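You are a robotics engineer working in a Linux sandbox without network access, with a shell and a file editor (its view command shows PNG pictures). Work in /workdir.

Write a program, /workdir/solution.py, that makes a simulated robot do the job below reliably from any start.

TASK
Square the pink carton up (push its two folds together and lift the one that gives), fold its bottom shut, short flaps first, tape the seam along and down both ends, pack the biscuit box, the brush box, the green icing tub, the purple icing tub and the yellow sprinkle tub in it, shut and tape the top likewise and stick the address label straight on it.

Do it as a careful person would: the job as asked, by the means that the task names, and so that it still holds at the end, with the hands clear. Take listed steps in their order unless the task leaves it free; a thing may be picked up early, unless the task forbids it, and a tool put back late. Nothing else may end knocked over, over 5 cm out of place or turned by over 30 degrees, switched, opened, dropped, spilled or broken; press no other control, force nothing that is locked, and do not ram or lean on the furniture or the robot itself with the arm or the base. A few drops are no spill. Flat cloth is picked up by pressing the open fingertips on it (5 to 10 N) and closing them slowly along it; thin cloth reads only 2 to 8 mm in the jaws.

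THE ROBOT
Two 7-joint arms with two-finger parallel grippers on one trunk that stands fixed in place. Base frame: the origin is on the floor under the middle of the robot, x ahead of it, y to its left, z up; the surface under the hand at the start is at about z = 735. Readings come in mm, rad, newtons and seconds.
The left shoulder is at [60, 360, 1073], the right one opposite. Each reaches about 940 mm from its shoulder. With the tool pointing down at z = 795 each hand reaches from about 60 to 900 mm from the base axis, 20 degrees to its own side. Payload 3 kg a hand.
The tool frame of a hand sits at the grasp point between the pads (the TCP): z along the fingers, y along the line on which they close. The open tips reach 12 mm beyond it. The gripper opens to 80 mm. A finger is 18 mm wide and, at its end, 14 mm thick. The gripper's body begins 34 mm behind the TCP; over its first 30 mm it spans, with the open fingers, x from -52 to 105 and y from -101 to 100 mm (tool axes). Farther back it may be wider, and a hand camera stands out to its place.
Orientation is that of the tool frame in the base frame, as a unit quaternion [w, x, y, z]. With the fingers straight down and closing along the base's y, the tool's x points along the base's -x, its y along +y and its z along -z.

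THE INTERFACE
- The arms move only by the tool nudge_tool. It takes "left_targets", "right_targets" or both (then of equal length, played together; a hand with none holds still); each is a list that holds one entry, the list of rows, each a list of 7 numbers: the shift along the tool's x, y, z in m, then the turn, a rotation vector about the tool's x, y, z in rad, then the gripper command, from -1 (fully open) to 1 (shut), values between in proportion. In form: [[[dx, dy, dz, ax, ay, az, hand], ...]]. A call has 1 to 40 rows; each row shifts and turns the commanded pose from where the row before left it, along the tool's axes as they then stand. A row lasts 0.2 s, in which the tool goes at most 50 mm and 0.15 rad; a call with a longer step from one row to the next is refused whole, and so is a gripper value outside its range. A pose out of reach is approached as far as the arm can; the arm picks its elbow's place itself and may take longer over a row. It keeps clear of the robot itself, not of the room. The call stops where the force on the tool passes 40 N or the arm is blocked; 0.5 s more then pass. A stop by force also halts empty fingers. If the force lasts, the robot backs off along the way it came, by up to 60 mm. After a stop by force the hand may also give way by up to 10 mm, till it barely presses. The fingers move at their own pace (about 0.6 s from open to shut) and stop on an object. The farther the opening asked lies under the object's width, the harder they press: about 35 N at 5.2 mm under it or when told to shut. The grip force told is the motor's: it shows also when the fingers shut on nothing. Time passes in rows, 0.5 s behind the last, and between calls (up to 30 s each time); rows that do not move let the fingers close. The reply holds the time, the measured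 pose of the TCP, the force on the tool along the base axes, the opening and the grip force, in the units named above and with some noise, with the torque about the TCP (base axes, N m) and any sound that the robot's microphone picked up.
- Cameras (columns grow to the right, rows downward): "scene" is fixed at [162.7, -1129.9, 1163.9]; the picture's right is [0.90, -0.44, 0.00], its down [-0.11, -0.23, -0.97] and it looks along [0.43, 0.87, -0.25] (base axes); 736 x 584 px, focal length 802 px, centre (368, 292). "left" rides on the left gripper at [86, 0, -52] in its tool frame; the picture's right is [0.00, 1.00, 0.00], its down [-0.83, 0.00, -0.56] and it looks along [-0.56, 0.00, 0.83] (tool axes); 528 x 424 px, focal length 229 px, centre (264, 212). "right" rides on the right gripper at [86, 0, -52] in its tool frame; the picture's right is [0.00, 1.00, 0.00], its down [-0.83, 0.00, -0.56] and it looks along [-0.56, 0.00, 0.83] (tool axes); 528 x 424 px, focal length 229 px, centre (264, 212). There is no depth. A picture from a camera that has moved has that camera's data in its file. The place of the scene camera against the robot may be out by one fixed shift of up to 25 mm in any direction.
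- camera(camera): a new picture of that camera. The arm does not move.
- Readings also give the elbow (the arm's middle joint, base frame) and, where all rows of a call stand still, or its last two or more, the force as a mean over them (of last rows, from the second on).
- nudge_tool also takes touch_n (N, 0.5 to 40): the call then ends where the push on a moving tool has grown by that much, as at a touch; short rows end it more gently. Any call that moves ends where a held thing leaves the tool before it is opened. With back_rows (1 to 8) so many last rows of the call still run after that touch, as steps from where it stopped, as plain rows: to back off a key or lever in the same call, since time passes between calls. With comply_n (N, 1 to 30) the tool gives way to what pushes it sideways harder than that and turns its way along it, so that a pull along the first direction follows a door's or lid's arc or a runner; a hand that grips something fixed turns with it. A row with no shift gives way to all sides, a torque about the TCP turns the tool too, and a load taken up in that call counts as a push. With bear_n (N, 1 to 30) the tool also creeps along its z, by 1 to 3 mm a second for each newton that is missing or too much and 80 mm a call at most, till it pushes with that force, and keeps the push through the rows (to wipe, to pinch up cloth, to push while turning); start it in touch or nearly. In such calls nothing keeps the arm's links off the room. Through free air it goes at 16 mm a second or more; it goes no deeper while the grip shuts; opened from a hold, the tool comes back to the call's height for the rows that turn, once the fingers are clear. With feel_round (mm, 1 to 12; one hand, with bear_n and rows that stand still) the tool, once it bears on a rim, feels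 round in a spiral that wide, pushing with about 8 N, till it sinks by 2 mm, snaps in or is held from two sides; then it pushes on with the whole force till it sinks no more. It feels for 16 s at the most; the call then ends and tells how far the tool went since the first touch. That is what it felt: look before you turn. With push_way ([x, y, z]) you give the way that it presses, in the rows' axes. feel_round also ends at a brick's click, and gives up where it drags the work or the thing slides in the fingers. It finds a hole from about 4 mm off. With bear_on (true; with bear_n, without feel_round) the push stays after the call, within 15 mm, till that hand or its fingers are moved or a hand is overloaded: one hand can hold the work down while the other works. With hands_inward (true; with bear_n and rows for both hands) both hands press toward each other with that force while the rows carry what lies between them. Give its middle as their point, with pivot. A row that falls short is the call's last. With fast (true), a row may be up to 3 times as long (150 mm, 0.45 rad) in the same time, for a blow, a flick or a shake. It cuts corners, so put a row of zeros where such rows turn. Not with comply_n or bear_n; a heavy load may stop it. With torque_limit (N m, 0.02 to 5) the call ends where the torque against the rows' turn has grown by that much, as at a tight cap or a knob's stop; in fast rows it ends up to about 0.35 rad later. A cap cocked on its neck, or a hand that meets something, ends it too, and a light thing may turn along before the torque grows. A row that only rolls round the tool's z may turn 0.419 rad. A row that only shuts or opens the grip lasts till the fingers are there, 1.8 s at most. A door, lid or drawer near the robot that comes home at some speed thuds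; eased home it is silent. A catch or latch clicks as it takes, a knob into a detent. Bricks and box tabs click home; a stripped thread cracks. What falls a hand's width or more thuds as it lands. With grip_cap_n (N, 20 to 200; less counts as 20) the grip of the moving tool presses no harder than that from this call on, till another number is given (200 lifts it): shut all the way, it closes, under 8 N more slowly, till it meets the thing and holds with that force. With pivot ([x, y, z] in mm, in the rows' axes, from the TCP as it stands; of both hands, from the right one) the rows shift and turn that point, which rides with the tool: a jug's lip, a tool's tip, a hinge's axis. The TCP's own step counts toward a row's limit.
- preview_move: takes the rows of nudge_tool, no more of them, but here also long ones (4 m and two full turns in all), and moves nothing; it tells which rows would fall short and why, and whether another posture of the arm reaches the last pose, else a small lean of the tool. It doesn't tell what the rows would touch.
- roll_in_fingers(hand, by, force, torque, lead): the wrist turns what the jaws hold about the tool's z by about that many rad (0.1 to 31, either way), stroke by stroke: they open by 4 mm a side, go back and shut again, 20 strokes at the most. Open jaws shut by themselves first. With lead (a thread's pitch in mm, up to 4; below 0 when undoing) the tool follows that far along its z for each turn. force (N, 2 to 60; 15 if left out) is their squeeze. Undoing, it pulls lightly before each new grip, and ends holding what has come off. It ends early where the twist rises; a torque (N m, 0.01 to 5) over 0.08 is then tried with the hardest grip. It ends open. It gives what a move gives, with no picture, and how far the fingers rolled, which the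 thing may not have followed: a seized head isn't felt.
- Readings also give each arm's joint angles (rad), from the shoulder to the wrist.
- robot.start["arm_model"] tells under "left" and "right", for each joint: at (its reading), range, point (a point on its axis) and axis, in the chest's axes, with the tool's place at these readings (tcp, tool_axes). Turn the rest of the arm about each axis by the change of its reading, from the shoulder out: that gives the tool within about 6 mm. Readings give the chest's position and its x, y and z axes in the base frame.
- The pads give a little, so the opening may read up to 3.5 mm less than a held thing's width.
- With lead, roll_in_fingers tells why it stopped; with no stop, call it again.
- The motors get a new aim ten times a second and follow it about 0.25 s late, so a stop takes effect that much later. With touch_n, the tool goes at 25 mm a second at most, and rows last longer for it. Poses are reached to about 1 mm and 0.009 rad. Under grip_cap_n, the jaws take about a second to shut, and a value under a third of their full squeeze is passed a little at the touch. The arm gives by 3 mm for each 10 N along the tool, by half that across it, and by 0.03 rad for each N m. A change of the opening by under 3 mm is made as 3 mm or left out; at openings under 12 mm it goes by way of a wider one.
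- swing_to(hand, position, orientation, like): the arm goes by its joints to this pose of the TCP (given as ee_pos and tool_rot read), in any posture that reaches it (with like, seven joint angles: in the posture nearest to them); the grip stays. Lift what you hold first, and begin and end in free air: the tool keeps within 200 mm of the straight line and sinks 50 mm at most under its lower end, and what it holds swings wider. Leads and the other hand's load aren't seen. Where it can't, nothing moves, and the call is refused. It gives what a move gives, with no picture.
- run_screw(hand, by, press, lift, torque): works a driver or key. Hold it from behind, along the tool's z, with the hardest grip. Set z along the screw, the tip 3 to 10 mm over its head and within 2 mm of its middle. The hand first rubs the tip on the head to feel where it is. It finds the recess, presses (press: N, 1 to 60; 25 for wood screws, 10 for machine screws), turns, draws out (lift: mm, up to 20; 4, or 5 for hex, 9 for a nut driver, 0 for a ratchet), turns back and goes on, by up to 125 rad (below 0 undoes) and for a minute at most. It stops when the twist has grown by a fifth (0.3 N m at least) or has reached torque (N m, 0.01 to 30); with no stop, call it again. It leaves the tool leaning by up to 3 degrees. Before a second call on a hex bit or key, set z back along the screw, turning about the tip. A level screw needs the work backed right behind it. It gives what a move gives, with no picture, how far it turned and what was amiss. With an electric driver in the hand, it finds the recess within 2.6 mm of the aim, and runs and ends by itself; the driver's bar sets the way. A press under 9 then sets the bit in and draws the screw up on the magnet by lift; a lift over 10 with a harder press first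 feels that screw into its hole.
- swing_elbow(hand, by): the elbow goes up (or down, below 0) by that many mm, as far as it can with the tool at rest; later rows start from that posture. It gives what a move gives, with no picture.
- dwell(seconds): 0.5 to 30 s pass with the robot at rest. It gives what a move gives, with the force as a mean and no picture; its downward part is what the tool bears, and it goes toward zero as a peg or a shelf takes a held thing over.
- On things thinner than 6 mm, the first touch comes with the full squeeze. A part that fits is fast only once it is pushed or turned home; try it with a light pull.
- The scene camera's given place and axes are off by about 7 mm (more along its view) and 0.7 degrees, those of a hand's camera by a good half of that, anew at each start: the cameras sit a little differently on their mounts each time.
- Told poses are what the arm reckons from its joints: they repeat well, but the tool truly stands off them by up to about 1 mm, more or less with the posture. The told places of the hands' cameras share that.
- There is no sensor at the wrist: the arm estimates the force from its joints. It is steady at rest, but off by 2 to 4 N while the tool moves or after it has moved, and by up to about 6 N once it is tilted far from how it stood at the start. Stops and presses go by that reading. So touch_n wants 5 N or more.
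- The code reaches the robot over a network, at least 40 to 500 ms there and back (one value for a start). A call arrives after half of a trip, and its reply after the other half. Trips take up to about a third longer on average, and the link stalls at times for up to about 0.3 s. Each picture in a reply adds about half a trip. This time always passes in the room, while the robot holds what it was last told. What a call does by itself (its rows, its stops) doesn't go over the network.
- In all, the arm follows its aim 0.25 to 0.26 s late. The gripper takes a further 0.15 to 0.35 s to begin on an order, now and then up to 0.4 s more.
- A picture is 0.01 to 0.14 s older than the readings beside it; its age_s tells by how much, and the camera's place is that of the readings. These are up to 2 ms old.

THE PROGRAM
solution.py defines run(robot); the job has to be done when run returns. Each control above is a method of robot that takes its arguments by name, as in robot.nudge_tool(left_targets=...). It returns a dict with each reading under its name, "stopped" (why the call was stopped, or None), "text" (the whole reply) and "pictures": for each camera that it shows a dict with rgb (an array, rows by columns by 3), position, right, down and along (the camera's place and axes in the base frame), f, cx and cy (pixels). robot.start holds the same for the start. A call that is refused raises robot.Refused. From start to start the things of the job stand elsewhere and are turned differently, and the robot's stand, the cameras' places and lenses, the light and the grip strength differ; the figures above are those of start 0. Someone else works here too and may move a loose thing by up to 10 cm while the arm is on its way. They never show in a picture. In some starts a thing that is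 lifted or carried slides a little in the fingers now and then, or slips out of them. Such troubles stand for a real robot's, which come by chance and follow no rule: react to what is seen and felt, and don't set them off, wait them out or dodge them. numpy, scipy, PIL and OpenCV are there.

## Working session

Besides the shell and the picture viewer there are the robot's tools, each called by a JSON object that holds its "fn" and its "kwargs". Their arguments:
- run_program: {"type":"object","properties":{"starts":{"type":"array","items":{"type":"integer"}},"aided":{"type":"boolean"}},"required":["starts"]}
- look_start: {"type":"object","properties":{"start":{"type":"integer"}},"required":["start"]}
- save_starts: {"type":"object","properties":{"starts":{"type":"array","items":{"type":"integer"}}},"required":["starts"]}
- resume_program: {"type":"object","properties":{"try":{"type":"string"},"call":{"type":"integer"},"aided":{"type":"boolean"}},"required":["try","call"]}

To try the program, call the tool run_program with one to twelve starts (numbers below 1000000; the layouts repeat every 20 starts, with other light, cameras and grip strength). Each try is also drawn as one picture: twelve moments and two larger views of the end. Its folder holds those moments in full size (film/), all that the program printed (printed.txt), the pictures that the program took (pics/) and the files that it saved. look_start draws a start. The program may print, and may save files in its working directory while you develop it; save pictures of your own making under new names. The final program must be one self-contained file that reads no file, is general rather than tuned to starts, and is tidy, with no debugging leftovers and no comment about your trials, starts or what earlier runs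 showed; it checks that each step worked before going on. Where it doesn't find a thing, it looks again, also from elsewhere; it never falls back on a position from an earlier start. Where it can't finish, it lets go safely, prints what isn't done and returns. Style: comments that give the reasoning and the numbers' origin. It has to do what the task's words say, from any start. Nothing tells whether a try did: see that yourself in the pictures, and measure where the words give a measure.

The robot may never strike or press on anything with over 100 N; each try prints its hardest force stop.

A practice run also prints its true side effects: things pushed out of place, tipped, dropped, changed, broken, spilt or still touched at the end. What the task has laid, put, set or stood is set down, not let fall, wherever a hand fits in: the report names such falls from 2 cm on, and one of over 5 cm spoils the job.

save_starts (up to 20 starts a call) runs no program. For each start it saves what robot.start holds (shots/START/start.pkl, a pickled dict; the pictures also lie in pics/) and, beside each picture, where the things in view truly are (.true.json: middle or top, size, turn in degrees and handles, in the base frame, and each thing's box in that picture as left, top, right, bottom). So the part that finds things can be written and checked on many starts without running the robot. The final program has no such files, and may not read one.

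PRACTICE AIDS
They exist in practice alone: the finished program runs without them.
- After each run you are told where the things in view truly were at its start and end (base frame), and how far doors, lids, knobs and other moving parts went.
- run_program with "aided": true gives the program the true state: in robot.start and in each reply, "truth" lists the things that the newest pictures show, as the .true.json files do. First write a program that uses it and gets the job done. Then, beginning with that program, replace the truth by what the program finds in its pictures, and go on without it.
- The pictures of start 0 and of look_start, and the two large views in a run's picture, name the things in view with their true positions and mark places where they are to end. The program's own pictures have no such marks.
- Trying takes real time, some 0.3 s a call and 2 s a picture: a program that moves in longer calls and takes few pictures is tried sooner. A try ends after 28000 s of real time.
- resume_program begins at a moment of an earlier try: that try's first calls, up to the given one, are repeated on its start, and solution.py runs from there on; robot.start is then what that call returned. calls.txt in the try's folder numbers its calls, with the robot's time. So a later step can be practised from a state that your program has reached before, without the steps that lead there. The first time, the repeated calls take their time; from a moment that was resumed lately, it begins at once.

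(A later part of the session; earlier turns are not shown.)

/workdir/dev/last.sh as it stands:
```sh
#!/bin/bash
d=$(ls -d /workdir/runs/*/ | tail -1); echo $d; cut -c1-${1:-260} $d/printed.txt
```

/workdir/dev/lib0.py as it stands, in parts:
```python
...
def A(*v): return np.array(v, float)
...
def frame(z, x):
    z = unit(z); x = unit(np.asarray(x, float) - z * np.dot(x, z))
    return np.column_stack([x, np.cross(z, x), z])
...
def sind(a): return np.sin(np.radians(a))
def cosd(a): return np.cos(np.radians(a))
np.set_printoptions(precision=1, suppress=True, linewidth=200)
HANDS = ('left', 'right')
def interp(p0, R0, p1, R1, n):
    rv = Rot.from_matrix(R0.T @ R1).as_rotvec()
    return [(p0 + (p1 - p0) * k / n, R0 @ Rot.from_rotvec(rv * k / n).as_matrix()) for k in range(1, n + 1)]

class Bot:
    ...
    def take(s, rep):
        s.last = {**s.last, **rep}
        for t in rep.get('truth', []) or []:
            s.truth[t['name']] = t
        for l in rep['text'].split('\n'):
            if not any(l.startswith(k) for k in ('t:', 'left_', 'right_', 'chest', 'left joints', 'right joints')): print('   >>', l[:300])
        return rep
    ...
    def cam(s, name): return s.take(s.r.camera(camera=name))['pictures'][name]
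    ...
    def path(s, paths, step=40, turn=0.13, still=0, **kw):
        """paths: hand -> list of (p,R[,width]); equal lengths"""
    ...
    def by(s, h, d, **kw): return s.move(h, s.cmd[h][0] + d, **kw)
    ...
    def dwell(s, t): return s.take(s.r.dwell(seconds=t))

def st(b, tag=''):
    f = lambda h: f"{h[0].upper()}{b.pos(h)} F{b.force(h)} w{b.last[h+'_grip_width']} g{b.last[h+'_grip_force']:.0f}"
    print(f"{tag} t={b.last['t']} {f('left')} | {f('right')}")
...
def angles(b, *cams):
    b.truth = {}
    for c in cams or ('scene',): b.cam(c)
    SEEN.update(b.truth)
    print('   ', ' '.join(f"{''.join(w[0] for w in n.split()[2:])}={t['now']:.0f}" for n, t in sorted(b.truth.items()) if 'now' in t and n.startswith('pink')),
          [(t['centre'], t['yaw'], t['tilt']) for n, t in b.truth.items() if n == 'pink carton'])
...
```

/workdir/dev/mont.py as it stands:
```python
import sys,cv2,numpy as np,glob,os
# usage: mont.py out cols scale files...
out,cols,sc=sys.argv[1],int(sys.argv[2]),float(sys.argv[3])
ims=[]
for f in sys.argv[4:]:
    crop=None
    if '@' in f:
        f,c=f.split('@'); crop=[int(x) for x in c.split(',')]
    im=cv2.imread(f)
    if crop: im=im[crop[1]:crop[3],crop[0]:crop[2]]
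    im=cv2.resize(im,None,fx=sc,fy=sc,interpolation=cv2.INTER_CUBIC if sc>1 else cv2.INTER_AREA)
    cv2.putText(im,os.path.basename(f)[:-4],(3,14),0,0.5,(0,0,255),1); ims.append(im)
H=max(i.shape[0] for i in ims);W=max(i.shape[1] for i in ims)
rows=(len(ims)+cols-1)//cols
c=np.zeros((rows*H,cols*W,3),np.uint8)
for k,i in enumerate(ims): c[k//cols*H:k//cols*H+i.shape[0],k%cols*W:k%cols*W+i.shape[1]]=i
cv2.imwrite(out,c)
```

{"fn": "run_program", "kwargs": {"starts": [4], "aided": true}}

```text
start 4: the program ran to its end; ended at 18 s after 20 calls; force stops 0; side effects: parcel is still touched; parcel right is still touched; parcel back is still touched; parcel left is still touched; picture: runs/006_start4/film.png
truly, at the start (base frame, mm): pink carton middle [505.0, 48.0, 737.0], turned -88.0 degrees; biscuit box middle [765.0, 119.0, 752.0], turned -30.0 degrees; pink carton inside top [460.0, 46.0, 813.0], turned -88.0 degrees; brush box middle [735.0, -85.0, 745.0], turned -105.0 degrees; green icing tub middle [747.0, -213.0, 753.0], turned -69.0 degrees; purple icing tub middle [537.0, 416.0, 753.0], turned -84.0 degrees; yellow sprinkle tub middle [409.0, 281.0, 753.0], turned -60.0 degrees; address label middle [744.0, 262.0, 810.0], turned -62.0 degrees; pink carton back top flap middle [600.0, -98.0, 746.0], turned to 0.0 degrees (shut 90.0, open 0.0); pink carton right top flap middle [597.0, -128.0, 739.0], turned to -0.0 degrees (shut 90.0, open 0.0); pink carton back wall middle [511.0, -102.0, 746.0], turned to 178.0 degrees (shut 90.0, open 0.0); pink carton right wall middle [513.0, -132.0, 739.0], turned to 2.0 degrees (shut 90.0, open 0.0); pink carton back bottom flap middle [423.0, -106.0, 746.0], turned to 0.0 degrees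 (shut 90.0, open 0.0); pink carton right bottom flap middle [428.0, -136.0, 739.0], turned to -0.0 degrees (shut 90.0, open 0.0); pink carton front top flap middle [594.0, 52.0, 737.0], turned to 0.0 degrees (shut 90.0, open 0.0); red tape gun middle [541.0, -348.0, 764.0], turned 9.0 degrees
truly, at the end (base frame, mm): pink carton middle [505.0, 53.0, 737.0], turned -88.0 degrees; pink carton inside top [460.0, 51.0, 813.0], turned -88.0 degrees; brush box middle [735.0, -85.0, 745.0], turned -105.0 degrees; green icing tub middle [747.0, -213.0, 753.0], turned -69.0 degrees; yellow sprinkle tub middle [409.0, 281.0, 753.0], turned -60.0 degrees; pink carton left wall middle [504.0, 83.0, 743.0], turned to 2.0 degrees (shut 90.0, open 0.0); pink carton right wall middle [512.0, -127.0, 739.0], turned to 2.0 degrees (shut 90.0, open 0.0); pink carton back wall middle [511.0, -97.0, 746.0], turned to 178.0 degrees (shut 90.0, open 0.0); pink carton right bottom flap middle [427.0, -130.0, 739.0], turned to -0.0 degrees (shut 90.0, open 0.0); pink carton left top flap middle [588.0, 86.0, 743.0], turned to 0.0 degrees (shut 90.0, open 0.0); pink carton left bottom flap middle [419.0, 80.0, 743.0], turned to 0.0 degrees (shut 90.0, open 0.0); pink carton right top flap middle [597.0, -123.0, 739.0], turned to -0.0 degrees (shut 90.0, open 0.0); red tape gun middle [541.0, -348.0, 764.0], turned 9.0 degrees; pink carton back bottom flap middle [422.0, -101.0, 746.0], turned to 0.0 degrees (shut 90.0, open 0.0); pink carton front top flap middle [594.0, 57.0, 737.0], turned to 0.0 degrees (shut 90.0, open 0.0); pink carton front bottom flap middle [416.0, 49.0, 737.0], turned to 0.0 degrees (shut 90.0, open 0.0)
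truly, parts that move: pink carton back top flap turns from 90 (shut) to 0 (open) degrees: 0 at the start, 0 to 0 on the way, 0 at the end; pink carton right top flap turns from 90 (shut) to 0 (open) degrees: -0 at the start, -0 to -0 on the way, -0 at the end; pink carton back wall turns from 90 (shut) to 0 (open) degrees: 178 at the start, 178 to 178 on the way, 178 at the end; pink carton right wall turns from 90 (shut) to 0 (open) degrees: 2 at the start, 2 to 2 on the way, 2 at the end; pink carton back bottom flap turns from 90 (shut) to 0 (open) degrees: 0 at the start, 0 to 0 on the way, 0 at the end; pink carton right bottom flap turns from 90 (shut) to 0 (open) degrees: -0 at the start, -0 to -0 on the way, -0 at the end; pink carton front top flap turns from 90 (shut) to 0 (open) degrees: 0 at the start, 0 to 0 on the way, 0 at the end; pink carton left wall turns from 90 (shut) to 0 (open) degrees: 2 at the start, 2 to 2 on the way, 2 at the end
 t=5.1 L[500.6 182.7 749.2] F[-1.4  0.6  1.1] w0.0 g19 | R[ 514.8 -227.1  747.8] F[0.7 0.2 0.9] w0.0 g19
 t=6.5 L[500.8 163.  748.9] F[-0.8  0.6 -0.4] w0.0 g18 | R[ 514.6 -219.9  747.9] F[ 3.6 -0.4 -0.6] w0.0 g19
   >> taken
    bw=178 ftf=0 lbf=0 ltf=0 lw=2 rbf=-0 rw=2 [([505.0, 48.0, 737.0], -88.0, 0)]
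0 t=8.1 L[500.9 163.2 748.9] F[-0.9  0.6 -0.5] w0.0 g18 | R[ 514.2 -218.4  747.7] F[ 1.2 -1.5  1.3] w0.0 g19
   >> taken
    bbf=0 bw=178 lbf=0 ltf=0 lw=2 rbf=-0 rw=2 [([505.0, 48.0, 737.0], -88.0, 0)]
1 t=9.6 L[500.9 163.2 748.9] F[-0.6  0.4 -0.4] w0.0 g19 | R[ 514.5 -215.8  747.8] F[ 0.9 -1.2  0.9] w0.0 g19
   >> taken
    bw=178 lbf=0 ltf=0 lw=2 rbf=-0 rtf=-0 rw=2 [([505.0, 48.0, 737.0], -88.0, 0)]
2 t=11.1 L[501.  163.9 749. ] F[ 0.   2.6 -0.5] w0.0 g19 | R[ 514.5 -214.6  747.8] F[ 2.1 -3.   0.4] w0.0 g19
   >> taken
    bw=178 lbf=0 ltf=0 lw=2 rbf=-0 rtf=-0 rw=2 [([505.0, 49.0, 737.0], -88.0, 0)]
3 t=12.6 L[500.9 164.8 748.7] F[ 0.   4.3 -0.8] w0.0 g19 | R[ 514.3 -213.8  748. ] F[ 3.8 -4.9  1. ] w0.0 g19
   >> taken
    bw=178 lbf=0 ltf=0 lw=2 rbf=-0 rtf=-0 rw=2 [([505.0, 50.0, 737.0], -88.0, 0)]
4 t=14.1 L[501.1 165.7 748.9] F[-0.4  6.7  0.1] w0.0 g18 | R[ 513.7 -212.7  747.9] F[ 2.6 -7.9  1.5] w0.0 g19
   >> taken
    bw=178 lbf=0 ltf=0 lw=2 rbf=-0 rtf=-0 rw=2 [([505.0, 51.0, 737.0], -88.0, 0)]
5 t=15.6 L[500.9 166.6 749.3] F[-1.5  8.9  1.3] w0.0 g19 | R[ 513.9 -211.6  747.8] F[  1.2 -10.7   1. ] w0.0 g19
   >> taken
    bw=178 lbf=0 ltf=0 lw=2 rbf=-0 rtf=-0 rw=2 [([505.0, 52.0, 737.0], -88.0, 0)]
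6 t=17.1 L[500.9 167.1 748.9] F[-1. 11.  2.] w0.0 g19 | R[ 514.1 -210.8  747.9] F[  1.6 -12.7   2.2] w0.0 g19
   >> taken
    bw=178 lbf=0 ltf=0 lw=2 rbf=-0 rtf=-0 rw=2 [([505.0, 53.0, 737.0], -88.0, 0)]
   >> taken
   >> taken
```

```bash
cd /workdir && dev/last.sh; d=$(ls -d runs/*/ | tail -1); python3 dev/mont.py v/a.png 3 1 $(ls $d/pics/*.png | tail -3)
```

```text
/workdir/runs/006_start4/
 t=5.1 L[500.6 182.7 749.2] F[-1.4  0.6  1.1] w0.0 g19 | R[ 514.8 -227.1  747.8] F[0.7 0.2 0.9] w0.0 g19
 t=6.5 L[500.8 163.  748.9] F[-0.8  0.6 -0.4] w0.0 g18 | R[ 514.6 -219.9  747.9] F[ 3.6 -0.4 -0.6] w0.0 g19
   >> taken
    bw=178 ftf=0 lbf=0 ltf=0 lw=2 rbf=-0 rw=2 [([505.0, 48.0, 737.0], -88.0, 0)]
0 t=8.1 L[500.9 163.2 748.9] F[-0.9  0.6 -0.5] w0.0 g18 | R[ 514.2 -218.4  747.7] F[ 1.2 -1.5  1.3] w0.0 g19
   >> taken
    bbf=0 bw=178 lbf=0 ltf=0 lw=2 rbf=-0 rw=2 [([505.0, 48.0, 737.0], -88.0, 0)]
1 t=9.6 L[500.9 163.2 748.9] F[-0.6  0.4 -0.4] w0.0 g19 | R[ 514.5 -215.8  747.8] F[ 0.9 -1.2  0.9] w0.0 g19
   >> taken
    bw=178 lbf=0 ltf=0 lw=2 rbf=-0 rtf=-0 rw=2 [([505.0, 48.0, 737.0], -88.0, 0)]
2 t=11.1 L[501.  163.9 749. ] F[ 0.   2.6 -0.5] w0.0 g19 | R[ 514.5 -214.6  747.8] F[ 2.1 -3.   0.4] w0.0 g19
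   >> taken
    bw=178 lbf=0 ltf=0 lw=2 rbf=-0 rtf=-0 rw=2 [([505.0, 49.0, 737.0], -88.0, 0)]
3 t=12.6 L[500.9 164.8 748.7] F[ 0.   4.3 -0.8] w0.0 g19 | R[ 514.3 -213.8  748. ] F[ 3.8 -4.9  1. ] w0.0 g19
   >> taken
    bw=178 lbf=0 ltf=0 lw=2 rbf=-0 rtf=-0 rw=2 [([505.0, 50.0, 737.0], -88.0, 0)]
4 t=14.1 L[501.1 165.7 748.9] F[-0.4  6.7  0.1] w0.0 g18 | R[ 513.7 -212.7  747.9] F[ 2.6 -7.9  1.5] w0.0 g19
   >> taken
    bw=178 lbf=0 ltf=0 lw=2 rbf=-0 rtf=-0 rw=2 [([505.0, 51.0, 737.0], -88.0, 0)]
5 t=15.6 L[500.9 166.6 749.3] F[-1.5  8.9  1.3] w0.0 g19 | R[ 513.9 -211.6  747.8] F[  1.2 -10.7   1. ] w0.0 g19
   >> taken
    bw=178 lbf=0 ltf=0 lw=2 rbf=-0 rtf=-0 rw=2 [([505.0, 52.0, 737.0], -88.0, 0)]
6 t=17.1 L[500.9 167.1 748.9] F[-1. 11.  2.] w0.0 g19 | R[ 514.1 -210.8  747.9] F[  1.6 -12.7   2.2] w0.0 g19
   >> taken
    bw=178 lbf=0 ltf=0 lw=2 rbf=-0 rtf=-0 rw=2 [([505.0, 53.0, 737.0], -88.0, 0)]
   >> taken
   >> taken
```

View /workdir/v/a.png

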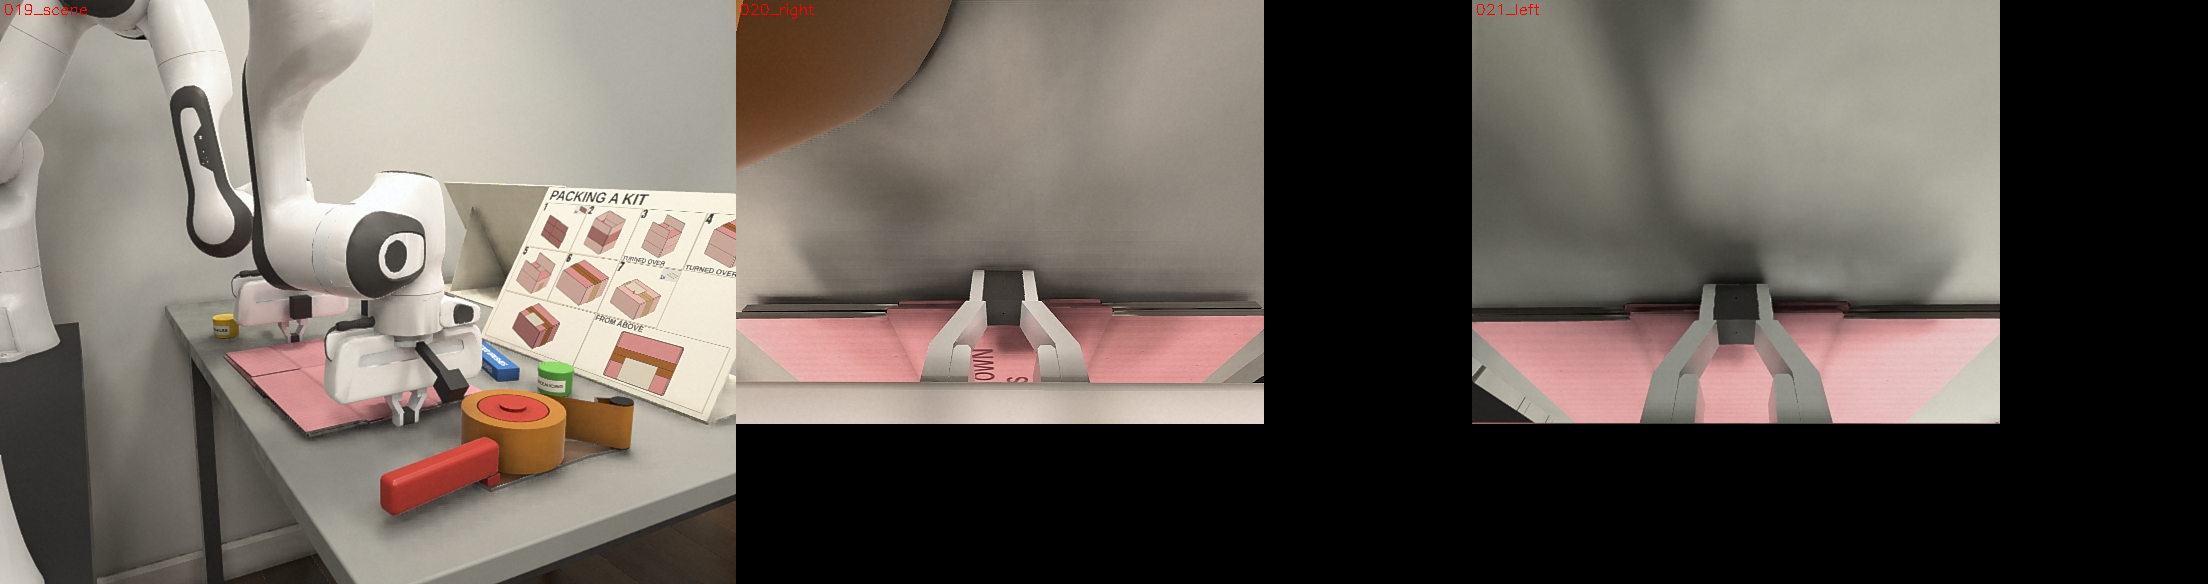

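```bash
cd /workdir && python3 - <<'EOF'
s=open('dev/lib0.py').read()
s=s.replace("HANDS = ('left', 'right')","HANDS = ('left', 'right')\n_LOG = open('log.txt', 'w')\ndef print(*a):\n    _LOG.write(' '.join(str(x) for x in a) + '\\n'); _LOG.flush()")
s=s.replace("'right joints'))","'right joints', 'taken'))")
open('dev/lib0.py','w').write(s)
EOF
cat > dev/last.sh <<'EOF'
#!/bin/bash
d=$(ls -d /workdir/runs/*/ | tail -1); echo $d; cut -c1-${1:-260} $d/log.txt
EOF
cat > dev/e3.py <<'EOF'
def run(robot):
    b = Bot(robot)
    c = b.truth['pink carton']; o = A(*c['centre'][:2], 0); a = np.radians(c['yaw'])
    u = A(np.cos(a), np.sin(a), 0); v = np.cross(Z, u)
    RL = frame(-Z, -u); RR = frame(-Z, u)     # cameras outward
    P = lambda uu, z, vv=0: o + u * uu + v * vv + Z * z
    zt = 748.7
    b.path({'left': [(P(-135, 880), RL, 0), (P(-135, 770), RL)], 'right': [(P(275, 880), RR, 0), (P(275, 770), RR)]})
    b.path({'left': [(P(-135, zt), RL)], 'right': [(P(275, zt), RR)]}, step=10); st(b)
    b.path({'left': [(P(-110, zt), RL)], 'right': [(P(259, zt), RR)]}, step=5); st(b)
    for th in (2,4,7,10,15,20,25,30,35,40):
        ov = max(2, 6 - th * 0.2)
        b.path({'right': [(P(105 + 150 * cosd(th) + 9 - ov, zt + 150 * sind(th) - th*0.1), RR)]}, step=4, still=3); st(b, th); angles(b)
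    b.cam('right'); b.cam('left')
    b.by('right', u * 30 , step=3, still=3); st(b); angles(b)
    b.by('right', u * 40 + Z*30, step=5); st(b); angles(b)
    b.dwell(5); angles(b)
EOF
cat dev/lib0.py dev/e3.py > solution.py
```

```text
(no output)
```

{"fn": "run_program", "kwargs": {"starts": [4], "aided": true}}

```text
start 4: the program ran to its end; ended at 41 s after 31 calls; force stops 1, the hardest at 40 N; side effects: none; picture: runs/007_start4/film.png
truly, at the start (base frame, mm): pink carton middle [505.0, 48.0, 737.0], turned -88.0 degrees; biscuit box middle [765.0, 119.0, 752.0], turned -30.0 degrees; pink carton inside top [460.0, 46.0, 813.0], turned -88.0 degrees; brush box middle [735.0, -85.0, 745.0], turned -105.0 degrees; green icing tub middle [747.0, -213.0, 753.0], turned -69.0 degrees; purple icing tub middle [537.0, 416.0, 753.0], turned -84.0 degrees; yellow sprinkle tub middle [409.0, 281.0, 753.0], turned -60.0 degrees; address label middle [744.0, 262.0, 810.0], turned -62.0 degrees; pink carton back top flap middle [600.0, -98.0, 746.0], turned to 0.0 degrees (shut 90.0, open 0.0); pink carton right top flap middle [597.0, -128.0, 739.0], turned to -0.0 degrees (shut 90.0, open 0.0); pink carton back wall middle [511.0, -102.0, 746.0], turned to 178.0 degrees (shut 90.0, open 0.0); pink carton right wall middle [513.0, -132.0, 739.0], turned to 2.0 degrees (shut 90.0, open 0.0); pink carton back bottom flap middle [423.0, -106.0, 746.0], turned to 0.0 degrees (shut 90.0, open 0.0); pink carton right bottom flap middle [428.0, -136.0, 739.0], turned to -0.0 degrees (shut 90.0, open 0.0); pink carton front top flap middle [594.0, 52.0, 737.0], turned to 0.0 degrees (shut 90.0, open 0.0); red tape gun middle [541.0,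 -348.0, 764.0], turned 9.0 degrees
truly, at the end (base frame, mm): pink carton middle [505.0, 54.0, 737.0], turned -88.0 degrees; biscuit box middle [765.0, 119.0, 752.0], turned -30.0 degrees; pink carton inside top [460.0, 52.0, 814.0], turned -88.0 degrees; brush box middle [735.0, -85.0, 745.0], turned -105.0 degrees; green icing tub middle [747.0, -213.0, 753.0], turned -69.0 degrees; yellow sprinkle tub middle [409.0, 281.0, 753.0], turned -60.0 degrees; pink carton left wall middle [504.0, 84.0, 743.0], turned to 2.0 degrees (shut 90.0, open 0.0); pink carton left top flap middle [588.0, 88.0, 743.0], turned to 0.1 degrees (shut 90.0, open 0.0); pink carton left bottom flap middle [419.0, 81.0, 743.0], turned to 0.1 degrees (shut 90.0, open 0.0); red tape gun middle [541.0, -348.0, 764.0], turned 9.0 degrees; pink carton front top flap middle [594.0, 58.0, 737.0], turned to -0.0 degrees (shut 90.0, open 0.0); pink carton front bottom flap middle [416.0, 51.0, 737.0], turned to -0.0 degrees (shut 90.0, open 0.0); pink carton right wall middle [512.0, -126.0, 739.0], turned to 2.0 degrees (shut 90.0, open 0.0); pink carton right bottom flap middle [427.0, -129.0, 739.0], turned to -0.0 degrees (shut 90.0, open 0.0); pink carton right top flap middle [597.0, -122.0, 739.0], turned to -0.0 degrees (shut 90.0, open 0.0); pink carton back wall middle [511.0, -95.0, 746.0], turned to 178.0 degrees (shut 90.0, open 0.0)
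truly, parts that move: pink carton back top flap turns from 90 (shut) to 0 (open) degrees: 0 at the start, 0 to 0.2 on the way, 0.2 at the end; pink carton right top flap turns from 90 (shut) to 0 (open) degrees: -0 at the start, -0 to -0 on the way, -0 at the end; pink carton back wall turns from 90 (shut) to 0 (open) degrees: 178 at the start, 177.9 to 178 on the way, 178 at the end; pink carton right wall turns from 90 (shut) to 0 (open) degrees: 2 at the start, 2 to 2.1 on the way, 2 at the end; pink carton back bottom flap turns from 90 (shut) to 0 (open) degrees: 0 at the start, 0 to 0 on the way, 0 at the end; pink carton right bottom flap turns from 90 (shut) to 0 (open) degrees: -0 at the start, -0 to -0 on the way, -0 at the end; pink carton front top flap turns from 90 (shut) to 0 (open) degrees: 0 at the start, -0.1 to 0 on the way, -0 at the end; pink carton left wall turns from 90 (shut) to 0 (open) degrees: 2 at the start, 2 to 2.1 on the way, 2 at the end
```

```bash
cd /workdir && dev/last.sh; d=$(ls -d runs/*/ | tail -1); python3 dev/mont.py v/a.png 3 0.8 $(ls $d/pics/*.png | tail -6)
```

```text
/workdir/runs/007_start4/
 t=5.1 L[500.3 182.1 748.9] F[-1.   0.2  1.6] w0.0 g19 | R[ 514.9 -227.3  748.7] F[ 2.2 -1.   0. ] w0.0 g19
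 t=6.8 L[501.5 162.3 748.8] F[-1.6 14.   0.9] w0.0 g20 | R[ 514.2 -215.5  748.1] F[  1.8 -12.9   0.8] w0.0 g18
2 t=8.4 L[501.5 162.2 748.8] F[-1.6 14.   0.8] w0.0 g18 | R[ 514.7 -215.7  752.1] F[  1.6 -14.3  -0.9] w0.0 g18
    bw=178 lbf=0 ltf=0 lw=2 rbf=-0 rtf=-0 rw=2 [([505.0, 48.0, 738.0], -88.0, 1)]
4 t=10.3 L[501.5 162.3 748.8] F[-1.7 14.3  0.7] w0.0 g19 | R[ 514.3 -215.6  757.5] F[  1.8 -13.9  -1.5] w0.0 g19
    bw=178 lbf=0 ltf=0 lw=2 rbf=-0 rtf=-0 rw=2 [([505.0, 48.0, 739.0], -88.0, 1)]
7 t=12.3 L[501.5 162.1 748.8] F[-1.5 13.4  1.4] w0.0 g18 | R[ 515.  -215.4  765.2] F[  2.7 -13.    0.2] w0.0 g19
    bw=178 lbf=0 ltf=0 lw=2 rbf=-0 rtf=-0 rw=2 [([505.0, 48.0, 741.0], -88.0, 2)]
10 t=14.2 L[501.5 162.2 748.8] F[-1.6 13.7  1.3] w0.0 g19 | R[ 514.5 -214.9  772.7] F[  0.7 -14.1   0.8] w0.0 g19
    bw=178 lbf=0 ltf=0 lw=2 rbf=-0 rtf=-0 rw=2 [([505.0, 48.0, 743.0], -88.0, 3)]
15 t=16.5 L[501.5 162.7 748.7] F[-1.5 15.2  1.2] w0.0 g19 | R[ 514.4 -213.3  785.5] F[  1.1 -16.    1.9] w0.0 g19
    bw=178 lbf=0 ltf=0 lw=2 rbf=-0 rtf=-0 rw=2 [([505.0, 49.0, 747.0], -88.0, 5)]
20 t=18.8 L[501.5 163.2 748.8] F[-1.6 16.2  1.3] w0.0 g19 | R[ 514.3 -211.1  797.4] F[  0.8 -18.2   2.7] w0.0 g19
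    bw=178 ftf=0 lbf=0 ltf=0 lw=2 rbf=-0 rtf=-0 rw=2 [([505.0, 49.0, 750.0], -88.0, 7)]
25 t=21.1 L[501.4 164.7 748.7] F[-1.4 20.2  1.3] w0.0 g18 | R[ 514.6 -208.   810.2] F[  0.8 -22.9   4. ] w0.0 g18
    bw=178 ftf=0 lbf=0 ltf=0 lw=2 rbf=-0 rtf=-0 rw=2 [([505.0, 51.0, 754.0], -88.0, 9)]
30 t=23.5 L[501.6 167.  748.7] F[-1.2 27.4  2. ] w0.0 g19 | R[ 514.7 -203.6  821.4] F[  1.6 -29.4   4.4] w0.0 g19
    bw=178 ftf=0 lbf=0 ltf=0 lw=2 rbf=-0 rtf=-0 rw=2 [([505.0, 54.0, 757.0], -88.0, 11)]
35 t=25.8 L[501.6 168.9 748.4] F[-2.5 31.6  3.8] w0.0 g19 | R[ 515.1 -199.   832.5] F[  1.2 -34.8   6.7] w0.0 g18
    bw=178 ftf=0 lbf=0 ltf=0 lw=2 rbf=-0 rtf=-0 rw=2 [([505.0, 57.0, 760.0], -88.0, 13)]
   >> stops so far: 1, the hardest at 40 N
   >> stopped in row 4 (right hand): the force on the tool passed its limit at 40 N (the readings are from after the stop); the commanded pose is now the measured one
40 t=27.4 L[501.5 168.9 748.3] F[-0.1  0.1 -0.3] w0.0 g19 | R[ 515.4 -195.2  838.7] F[ 1.  -0.4  2.3] w5.3 g2
    bw=178 fbf=-0 ftf=-0 lbf=0 ltf=0 lw=2 rtf=-0 rw=2 [([505.0, 54.0, 737.0], -88.0, 0)]
   >> stops so far: 1, the hardest at 40 N
 t=31.4 L[501.2 170.  748.5] F[ 0.1 -0.2 -0.1] w0.0 g18 | R[ 516.1 -226.4  838.4] F[ 1.2 -0.1  0.9] w0.0 g0
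    bw=178 fbf=-0 ftf=-0 lbf=0 ltf=0 lw=2 rbf=-0 rtf=-0 rw=2 [([505.0, 54.0, 737.0], -88.0, 0)]
   >> stops so far: 1, the hardest at 40 N
 t=34.3 L[501.2 170.  748.5] F[ 0.  -0.3  0.1] w0.0 g19 | R[ 517.5 -266.7  868. ] F[ 0.6 -0.4  0.5] w0.0 g0
    bw=178 fbf=-0 ftf=-0 lbf=0 ltf=0 lw=2 rbf=-0 rtf=-0 rw=2 [([505.0, 54.0, 737.0], -88.0, 0)]
   >> stops so far: 1, the hardest at 40 N
    bw=178 fbf=-0 ftf=-0 lbf=0 ltf=0 lw=2 rbf=-0 rtf=-0 rw=2 [([505.0, 54.0, 737.0], -88.0, 0)]
```

View /workdir/v/a.png

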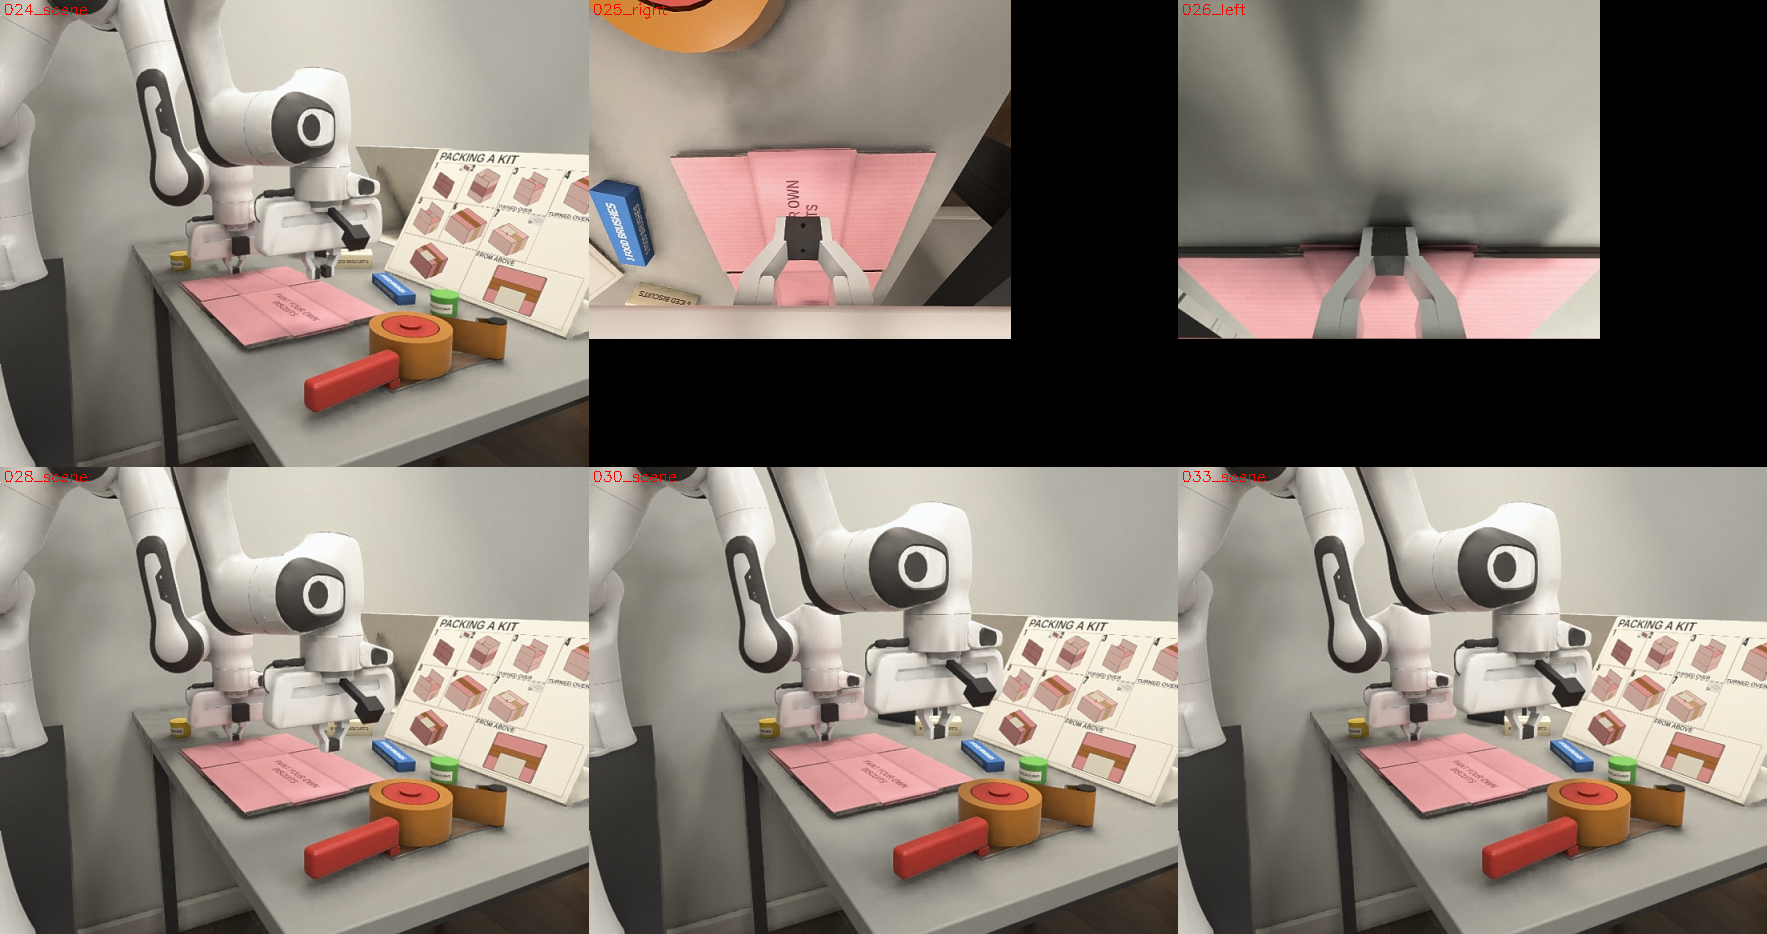

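```bash
cd /workdir && sed -i "s/{t\['now'\]:.0f}/{t['now']:.1f}/" dev/lib0.py && cat > dev/e3.py <<'EOF'
def run(robot):
    b = Bot(robot)
    c = b.truth['pink carton']; o = A(*c['centre'][:2], 0); a = np.radians(c['yaw'])
    u = A(np.cos(a), np.sin(a), 0); v = np.cross(Z, u)
    RL = frame(-Z * cosd(4) + u * sind(4), -u); RR = frame(-Z * cosd(15) - u * sind(15), u)     # cameras outward
    P = lambda uu, z, vv=0: o + u * uu + v * vv + Z * z
    E = A(-9, 0, 12.4)
    L = lambda uu, z: (P(uu, z) - RL @ E, RL)
    Rr = lambda uu, z: (P(uu, z) - RR @ E, RR)
    b.path({'left': [(*L(-125, 880), 0), L(-125, 760)], 'right': [(*Rr(266, 880), 0), Rr(266, 760)]})
    b.path({'left': [L(-125, 736.5)], 'right': [Rr(266, 745)]}, step=10); st(b)
    for ov in (3, 6, 9, 12):
        b.path({'left': [L(-105 + ov, 736.5)], 'right': [Rr(255 - ov, 745)]}, step=5, still=3); st(b, ov); angles(b)
    for dz in (2, 4, 8, 12, 16):
        b.path({'right': [Rr(255 - 12, 745 + dz)]}, step=2, still=3); st(b, dz); angles(b)
    b.cam('right'); b.cam('left')
EOF
cat dev/lib0.py dev/e3.py > solution.py
```

```text
(no output)
```

{"fn": "run_program", "kwargs": {"starts": [4], "aided": true}}

```text
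start 4: the program ran to its end; ended at 23 s after 22 calls; force stops 0; side effects: parcel is still touched; picture: runs/008_start4/film.png
truly, at the start (base frame, mm): pink carton middle [505.0, 48.0, 737.0], turned -88.0 degrees; biscuit box middle [765.0, 119.0, 752.0], turned -30.0 degrees; pink carton inside top [460.0, 46.0, 813.0], turned -88.0 degrees; brush box middle [735.0, -85.0, 745.0], turned -105.0 degrees; green icing tub middle [747.0, -213.0, 753.0], turned -69.0 degrees; purple icing tub middle [537.0, 416.0, 753.0], turned -84.0 degrees; yellow sprinkle tub middle [409.0, 281.0, 753.0], turned -60.0 degrees; address label middle [744.0, 262.0, 810.0], turned -62.0 degrees; pink carton back top flap middle [600.0, -98.0, 746.0], turned to 0.0 degrees (shut 90.0, open 0.0); pink carton right top flap middle [597.0, -128.0, 739.0], turned to -0.0 degrees (shut 90.0, open 0.0); pink carton back wall middle [511.0, -102.0, 746.0], turned to 178.0 degrees (shut 90.0, open 0.0); pink carton right wall middle [513.0, -132.0, 739.0], turned to 2.0 degrees (shut 90.0, open 0.0); pink carton back bottom flap middle [423.0, -106.0, 746.0], turned to 0.0 degrees (shut 90.0, open 0.0); pink carton right bottom flap middle [428.0, -136.0, 739.0], turned to -0.0 degrees (shut 90.0, open 0.0); pink carton front top flap middle [594.0, 52.0, 737.0], turned to 0.0 degrees (shut 90.0, open 0.0); red tape gun middle [541.0, -348.0, 764.0], turned 9.0 degrees
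truly, at the end (base frame, mm): pink carton middle [506.0, 35.0, 737.0], turned -88.0 degrees; biscuit box middle [765.0, 119.0, 752.0], turned -30.0 degrees; pink carton inside top [462.0, 34.0, 813.0], turned -88.0 degrees; brush box middle [735.0, -85.0, 745.0], turned -105.0 degrees; green icing tub middle [747.0, -213.0, 753.0], turned -69.0 degrees; purple icing tub middle [537.0, 416.0, 753.0], turned -84.0 degrees; yellow sprinkle tub middle [409.0, 281.0, 753.0], turned -60.0 degrees; address label middle [744.0, 262.0, 810.0], turned -62.0 degrees; pink carton right wall middle [512.0, -145.0, 739.0], turned to 2.0 degrees (shut 90.0, open 0.0); pink carton left wall middle [505.0, 65.0, 743.0], turned to 2.0 degrees (shut 90.0, open 0.0); pink carton back wall middle [511.0, -115.0, 746.0], turned to 178.0 degrees (shut 90.0, open 0.0); pink carton right bottom flap middle [427.0, -148.0, 739.0], turned to -0.0 degrees (shut 90.0, open 0.0); pink carton right top flap middle [597.0, -142.0, 739.0], turned to -0.0 degrees (shut 90.0, open 0.0); pink carton left bottom flap middle [421.0, 62.0, 743.0], turned to 0.0 degrees (shut 90.0, open 0.0); pink carton left top flap middle [590.0, 68.0, 743.0], turned to 0.0 degrees (shut 90.0, open 0.0); pink carton back bottom flap middle [422.0, -118.0, 746.0], turned to 0.0 degrees (shut 90.0, open 0.0)
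truly, parts that move: pink carton back top flap turns from 90 (shut) to 0 (open) degrees: 0 at the start, 0 to 0 on the way, 0 at the end; pink carton right top flap turns from 90 (shut) to 0 (open) degrees: -0 at the start, -0 to -0 on the way, -0 at the end; pink carton back wall turns from 90 (shut) to 0 (open) degrees: 178 at the start, 178 to 178 on the way, 178 at the end; pink carton right wall turns from 90 (shut) to 0 (open) degrees: 2 at the start, 2 to 2 on the way, 2 at the end; pink carton back bottom flap turns from 90 (shut) to 0 (open) degrees: 0 at the start, 0 to 0 on the way, 0 at the end; pink carton right bottom flap turns from 90 (shut) to 0 (open) degrees: -0 at the start, -0 to -0 on the way, -0 at the end; pink carton front top flap turns from 90 (shut) to 0 (open) degrees: 0 at the start, 0 to 0 on the way, 0 at the end; pink carton left wall turns from 90 (shut) to 0 (open) degrees: 2 at the start, 2 to 2 on the way, 2 at the end
```

```bash
cd /workdir && dev/last.sh; d=$(ls -d runs/*/ | tail -1); python3 dev/mont.py v/a.png 3 0.8 $(ls $d/pics/*.png | tail -3)
```

```text
/workdir/runs/008_start4/
 t=5.1 L[500.1 182.9 748.2] F[-0.6 -0.1  0.2] w0.0 g19 | R[ 515.6 -231.3  761.5] F[-0.2 -1.3 15.5] w0.0 g18
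3 t=7.4 L[501.4 159.2 748.5] F[-0.1  1.5 -1.3] w0.0 g19 | R[ 516.2 -217.7  761.6] F[ 1.1 -3.4 16.1] w0.0 g19
    btf=0.0 bw=178.0 lbf=0.0 ltf=0.0 lw=2.0 rbf=-0.0 rw=2.0 [([505.0, 44.0, 737.0], -88.0, 0)]
6 t=9.1 L[501.3 156.8 748.7] F[-0.5  1.1  0.1] w0.0 g18 | R[ 516.2 -215.8  761.8] F[ 1.2 -5.4 16.9] w0.0 g18
    btf=0.0 bw=178.0 lbf=0.0 ltf=0.0 lw=2.0 rbf=-0.0 rw=2.0 [([506.0, 41.0, 737.0], -88.0, 0)]
9 t=10.8 L[501.6 153.9 748.2] F[-0.9  1.1 -0.3] w0.0 g18 | R[ 515.8 -212.2  761.7] F[ 1.8 -3.  16.4] w0.0 g19
    btf=0.0 bw=178.0 lbf=0.0 ltf=0.0 lw=2.0 rbf=-0.0 rw=2.0 [([506.0, 39.0, 737.0], -88.0, 0)]
12 t=12.6 L[501.8 150.4 748.6] F[-0.7  0.9 -1.1] w0.0 g18 | R[ 516.1 -209.9  761.8] F[ 1.  -6.3 15.8] w0.0 g19
    btf=0.0 bw=178.0 lbf=0.0 ltf=0.0 lw=2.0 rbf=-0.0 rw=2.0 [([506.0, 35.0, 737.0], -88.0, 0)]
2 t=14.3 L[501.9 150.3 748.6] F[-0.7  0.5 -1.2] w0.0 g19 | R[ 516.  -209.6  762.7] F[ 1.6 -6.1 14. ] w0.0 g19
    btf=0.0 bw=178.0 lbf=0.0 ltf=0.0 lw=2.0 rbf=-0.0 rw=2.0 [([506.0, 35.0, 737.0], -88.0, 0)]
4 t=16.0 L[501.9 150.3 748.6] F[-0.7  0.2 -1.2] w0.0 g19 | R[ 515.8 -209.4  763.1] F[ 1.5 -3.  12.6] w0.0 g19
    btf=0.0 bw=178.0 lbf=0.0 ltf=0.0 lw=2.0 rbf=-0.0 rw=2.0 [([506.0, 35.0, 737.0], -88.0, 0)]
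8 t=17.9 L[502.  150.3 748.5] F[-0.8  0.3 -1.3] w0.0 g18 | R[ 514.4 -208.   764.7] F[ 0.6 -1.7  6. ] w0.0 g18
    btf=0.0 bw=178.0 lbf=0.0 ltf=0.0 lw=2.0 rbf=-0.0 rw=2.0 [([506.0, 35.0, 737.0], -88.0, 0)]
12 t=19.8 L[502.  150.2 748.5] F[-0.6  0.3 -1.2] w0.0 g18 | R[ 513.9 -207.   766.8] F[ 0.5 -1.5  0.9] w0.0 g19
    bbf=0.0 btf=0.0 bw=178.0 lbf=0.0 ltf=0.0 lw=2.0 rbf=-0.0 rw=2.0 [([506.0, 35.0, 737.0], -88.0, 0)]
16 t=21.8 L[502.  150.2 748.5] F[-0.6  0.1 -1.3] w0.0 g19 | R[ 513.9 -207.   770.6] F[2.5 0.4 1.2] w0.0 g19
    bbf=0.0 bw=178.0 lbf=0.0 ltf=0.0 lw=2.0 rbf=-0.0 rtf=-0.0 rw=2.0 [([506.0, 35.0, 737.0], -88.0, 0)]
```

```bash
cd /workdir && sed -i 's/u \* sind(15), u) /u * sind(15), -u) /; s/(P(uu, z) - RR @ E, RR)/(P(uu, z) - RR @ A(9,0,12.4), RR)/' dev/e3.py && cat dev/lib0.py dev/e3.py > solution.py
```

```text
(no output)
```

{"fn": "run_program", "kwargs": {"starts": [4], "aided": true}}

```text
start 4: the program ran to its end; ended at 22 s after 22 calls; force stops 0; side effects: parcel is still touched; parcel right is still touched; parcel back is still touched; parcel left is still touched; picture: runs/009_start4/film.png
truly, at the start (base frame, mm): pink carton middle [505.0, 48.0, 737.0], turned -88.0 degrees; biscuit box middle [765.0, 119.0, 752.0], turned -30.0 degrees; pink carton inside top [460.0, 46.0, 813.0], turned -88.0 degrees; brush box middle [735.0, -85.0, 745.0], turned -105.0 degrees; green icing tub middle [747.0, -213.0, 753.0], turned -69.0 degrees; purple icing tub middle [537.0, 416.0, 753.0], turned -84.0 degrees; yellow sprinkle tub middle [409.0, 281.0, 753.0], turned -60.0 degrees; address label middle [744.0, 262.0, 810.0], turned -62.0 degrees; pink carton back top flap middle [600.0, -98.0, 746.0], turned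 to 0.0 degrees (shut 90.0, open 0.0); pink carton right top flap middle [597.0, -128.0, 739.0], turned to -0.0 degrees (shut 90.0, open 0.0); pink carton back wall middle [511.0, -102.0, 746.0], turned to 178.0 degrees (shut 90.0, open 0.0); pink carton right wall middle [513.0, -132.0, 739.0], turned to 2.0 degrees (shut 90.0, open 0.0); pink carton back bottom flap middle [423.0, -106.0, 746.0], turned to 0.0 degrees (shut 90.0, open 0.0); pink carton right bottom flap middle [428.0, -136.0, 739.0], turned to -0.0 degrees (shut 90.0, open 0.0); pink carton front top flap middle [594.0, 52.0, 737.0], turned to 0.0 degrees (shut 90.0, open 0.0); red tape gun middle [541.0, -348.0, 764.0], turned 9.0 degrees
truly, at the end (base frame, mm): pink carton middle [505.0, 46.0, 737.0], turned -88.0 degrees; pink carton inside top [461.0, 45.0, 813.0], turned -88.0 degrees; brush box middle [735.0, -85.0, 745.0], turned -105.0 degrees; green icing tub middle [747.0, -213.0, 753.0], turned -69.0 degrees; yellow sprinkle tub middle [409.0, 281.0, 753.0], turned -60.0 degrees; address label middle [744.0, 262.0, 810.0], turned -62.0 degrees; pink carton left wall middle [504.0, 77.0, 752.0], turned to 8.8 degrees (shut 90.0, open 0.0); pink carton right wall middle [511.0, -133.0, 748.0], turned to 8.8 degrees (shut 90.0, open 0.0); pink carton back wall middle [510.0, -102.0, 764.0], turned to 171.2 degrees (shut 90.0, open 0.0); pink carton left top flap middle [589.0, 80.0, 752.0], turned to 0.0 degrees (shut 90.0, open 0.0); pink carton left bottom flap middle [419.0, 75.0, 752.0], turned to 0.0 degrees (shut 90.0, open 0.0); pink carton right top flap middle [596.0, -130.0, 748.0], turned to -0.0 degrees (shut 90.0, open 0.0); pink carton right bottom flap middle [426.0,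 -136.0, 748.0], turned to -0.0 degrees (shut 90.0, open 0.0); red tape gun middle [541.0, -348.0, 764.0], turned 9.0 degrees; pink carton front top flap middle [594.0, 49.0, 737.0], turned to 0.0 degrees (shut 90.0, open 0.0); pink carton front bottom flap middle [417.0, 43.0, 737.0], turned to 0.0 degrees (shut 90.0, open 0.0)
truly, parts that move: pink carton back top flap turns from 90 (shut) to 0 (open) degrees: 0 at the start, 0 to 0 on the way, 0 at the end; pink carton right top flap turns from 90 (shut) to 0 (open) degrees: -0 at the start, -0 to -0 on the way, -0 at the end; pink carton back wall turns from 90 (shut) to 0 (open) degrees: 178 at the start, 171.2 to 178 on the way, 171.2 at the end; pink carton right wall turns from 90 (shut) to 0 (open) degrees: 2 at the start, 2 to 8.8 on the way, 8.8 at the end; pink carton back bottom flap turns from 90 (shut) to 0 (open) degrees: 0 at the start, 0 to 0 on the way, 0 at the end; pink carton right bottom flap turns from 90 (shut) to 0 (open) degrees: -0 at the start, -0 to -0 on the way, -0 at the end; pink carton front top flap turns from 90 (shut) to 0 (open) degrees: 0 at the start, 0 to 0 on the way, 0 at the end; pink carton left wall turns from 90 (shut) to 0 (open) degrees: 2 at the start, 2 to 8.8 on the way, 8.8 at the end
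```

```bash
cd /workdir && dev/last.sh; d=$(ls -d runs/*/ | tail -1); python3 dev/mont.py v/a.png 3 0.8 $(ls $d/pics/*.png | tail -3)
```

```text
/workdir/runs/009_start4/
 t=4.9 L[500.2 182.5 748.1] F[-2.   0.3  0.6] w0.0 g19 | R[ 514.7 -230.8  754.9] F[ 1.4 -0.6  0.8] w0.0 g18
3 t=7.2 L[501.7 161.7 748.1] F[-0.9  8.4  1.2] w0.0 g19 | R[ 514.4 -219.5  755. ] F[ 2.9 -6.2 -0.2] w0.0 g18
    bw=178.0 lbf=0.0 ltf=0.0 lw=2.0 rbf=-0.0 rtf=-0.0 rw=2.0 [([505.0, 47.0, 737.0], -88.0, 0)]
6 t=8.9 L[502.  161.5 748.1] F[-2.  15.   2.3] w0.0 g19 | R[ 514.8 -219.5  755. ] F[  3.4 -12.7   0. ] w0.0 g18
    bw=178.0 lbf=0.0 ltf=0.0 lw=2.0 rbf=-0.0 rtf=-0.0 rw=2.0 [([505.0, 47.0, 737.0], -88.0, 0)]
9 t=10.7 L[502.  161.2 748.1] F[-2.1 22.1  3.6] w0.0 g18 | R[ 515.7 -219.1  755.5] F[  0.8 -19.9   1.3] w0.0 g19
    bw=177.3 lbf=0.0 ltf=0.0 lw=2.7 rbf=-0.0 rtf=-0.0 rw=2.7 [([505.0, 47.0, 737.0], -88.0, 0)]
12 t=12.4 L[501.6 161.6 748.1] F[-3.1 27.4  4.6] w0.0 g18 | R[ 515.6 -219.1  755.2] F[  3.1 -26.3   1.6] w0.0 g18
    bw=177.4 lbf=0.0 ltf=0.0 lw=2.6 rbf=-0.0 rtf=-0.0 rw=2.6 [([505.0, 47.0, 737.0], -88.0, 0)]
2 t=14.1 L[501.7 161.6 748.1] F[-3.  27.6  4.4] w0.0 g19 | R[ 515.8 -219.   757.2] F[  0.4 -27.5   0.9] w0.0 g19
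    bw=176.7 lbf=0.0 ltf=0.0 lw=3.3 rbf=-0.0 rtf=-0.0 rw=3.3 [([505.0, 47.0, 737.0], -88.0, 0)]
4 t=15.8 L[501.7 161.6 748.1] F[-3.  27.6  4.4] w0.0 g19 | R[ 515.6 -218.8  759.1] F[  0.6 -26.8   2.8] w0.0 g19
    bw=175.9 lbf=0.0 ltf=0.0 lw=4.1 rbf=-0.0 rtf=-0.0 rw=4.1 [([505.0, 47.0, 737.0], -88.0, 0)]
8 t=17.7 L[501.8 161.6 748.1] F[-2.9 27.4  4.3] w0.0 g19 | R[ 515.8 -218.6  764. ] F[  1.3 -25.7   3.7] w0.0 g18
    bw=174.1 lbf=0.0 ltf=0.0 lw=5.9 rbf=-0.0 rtf=-0.0 rw=5.9 [([505.0, 47.0, 737.0], -88.0, 0)]
12 t=19.6 L[501.8 161.6 748.1] F[-2.9 27.2  4.2] w0.0 g19 | R[ 515.1 -218.1  767.1] F[  3.5 -23.5   1.2] w0.0 g19
    bw=172.8 lbf=0.0 ltf=0.0 lw=7.2 rbf=-0.0 rtf=-0.0 rw=7.2 [([505.0, 46.0, 737.0], -88.0, 0)]
16 t=21.6 L[501.9 161.3 748.1] F[-2.2 26.5  3.8] w0.0 g19 | R[ 515.7 -218.   771. ] F[  2.8 -24.6   2.4] w0.0 g19
    bw=171.2 lbf=0.0 ltf=0.0 lw=8.8 rbf=-0.0 rtf=-0.0 rw=8.8 [([505.0, 46.0, 737.0], -88.0, 0)]
```

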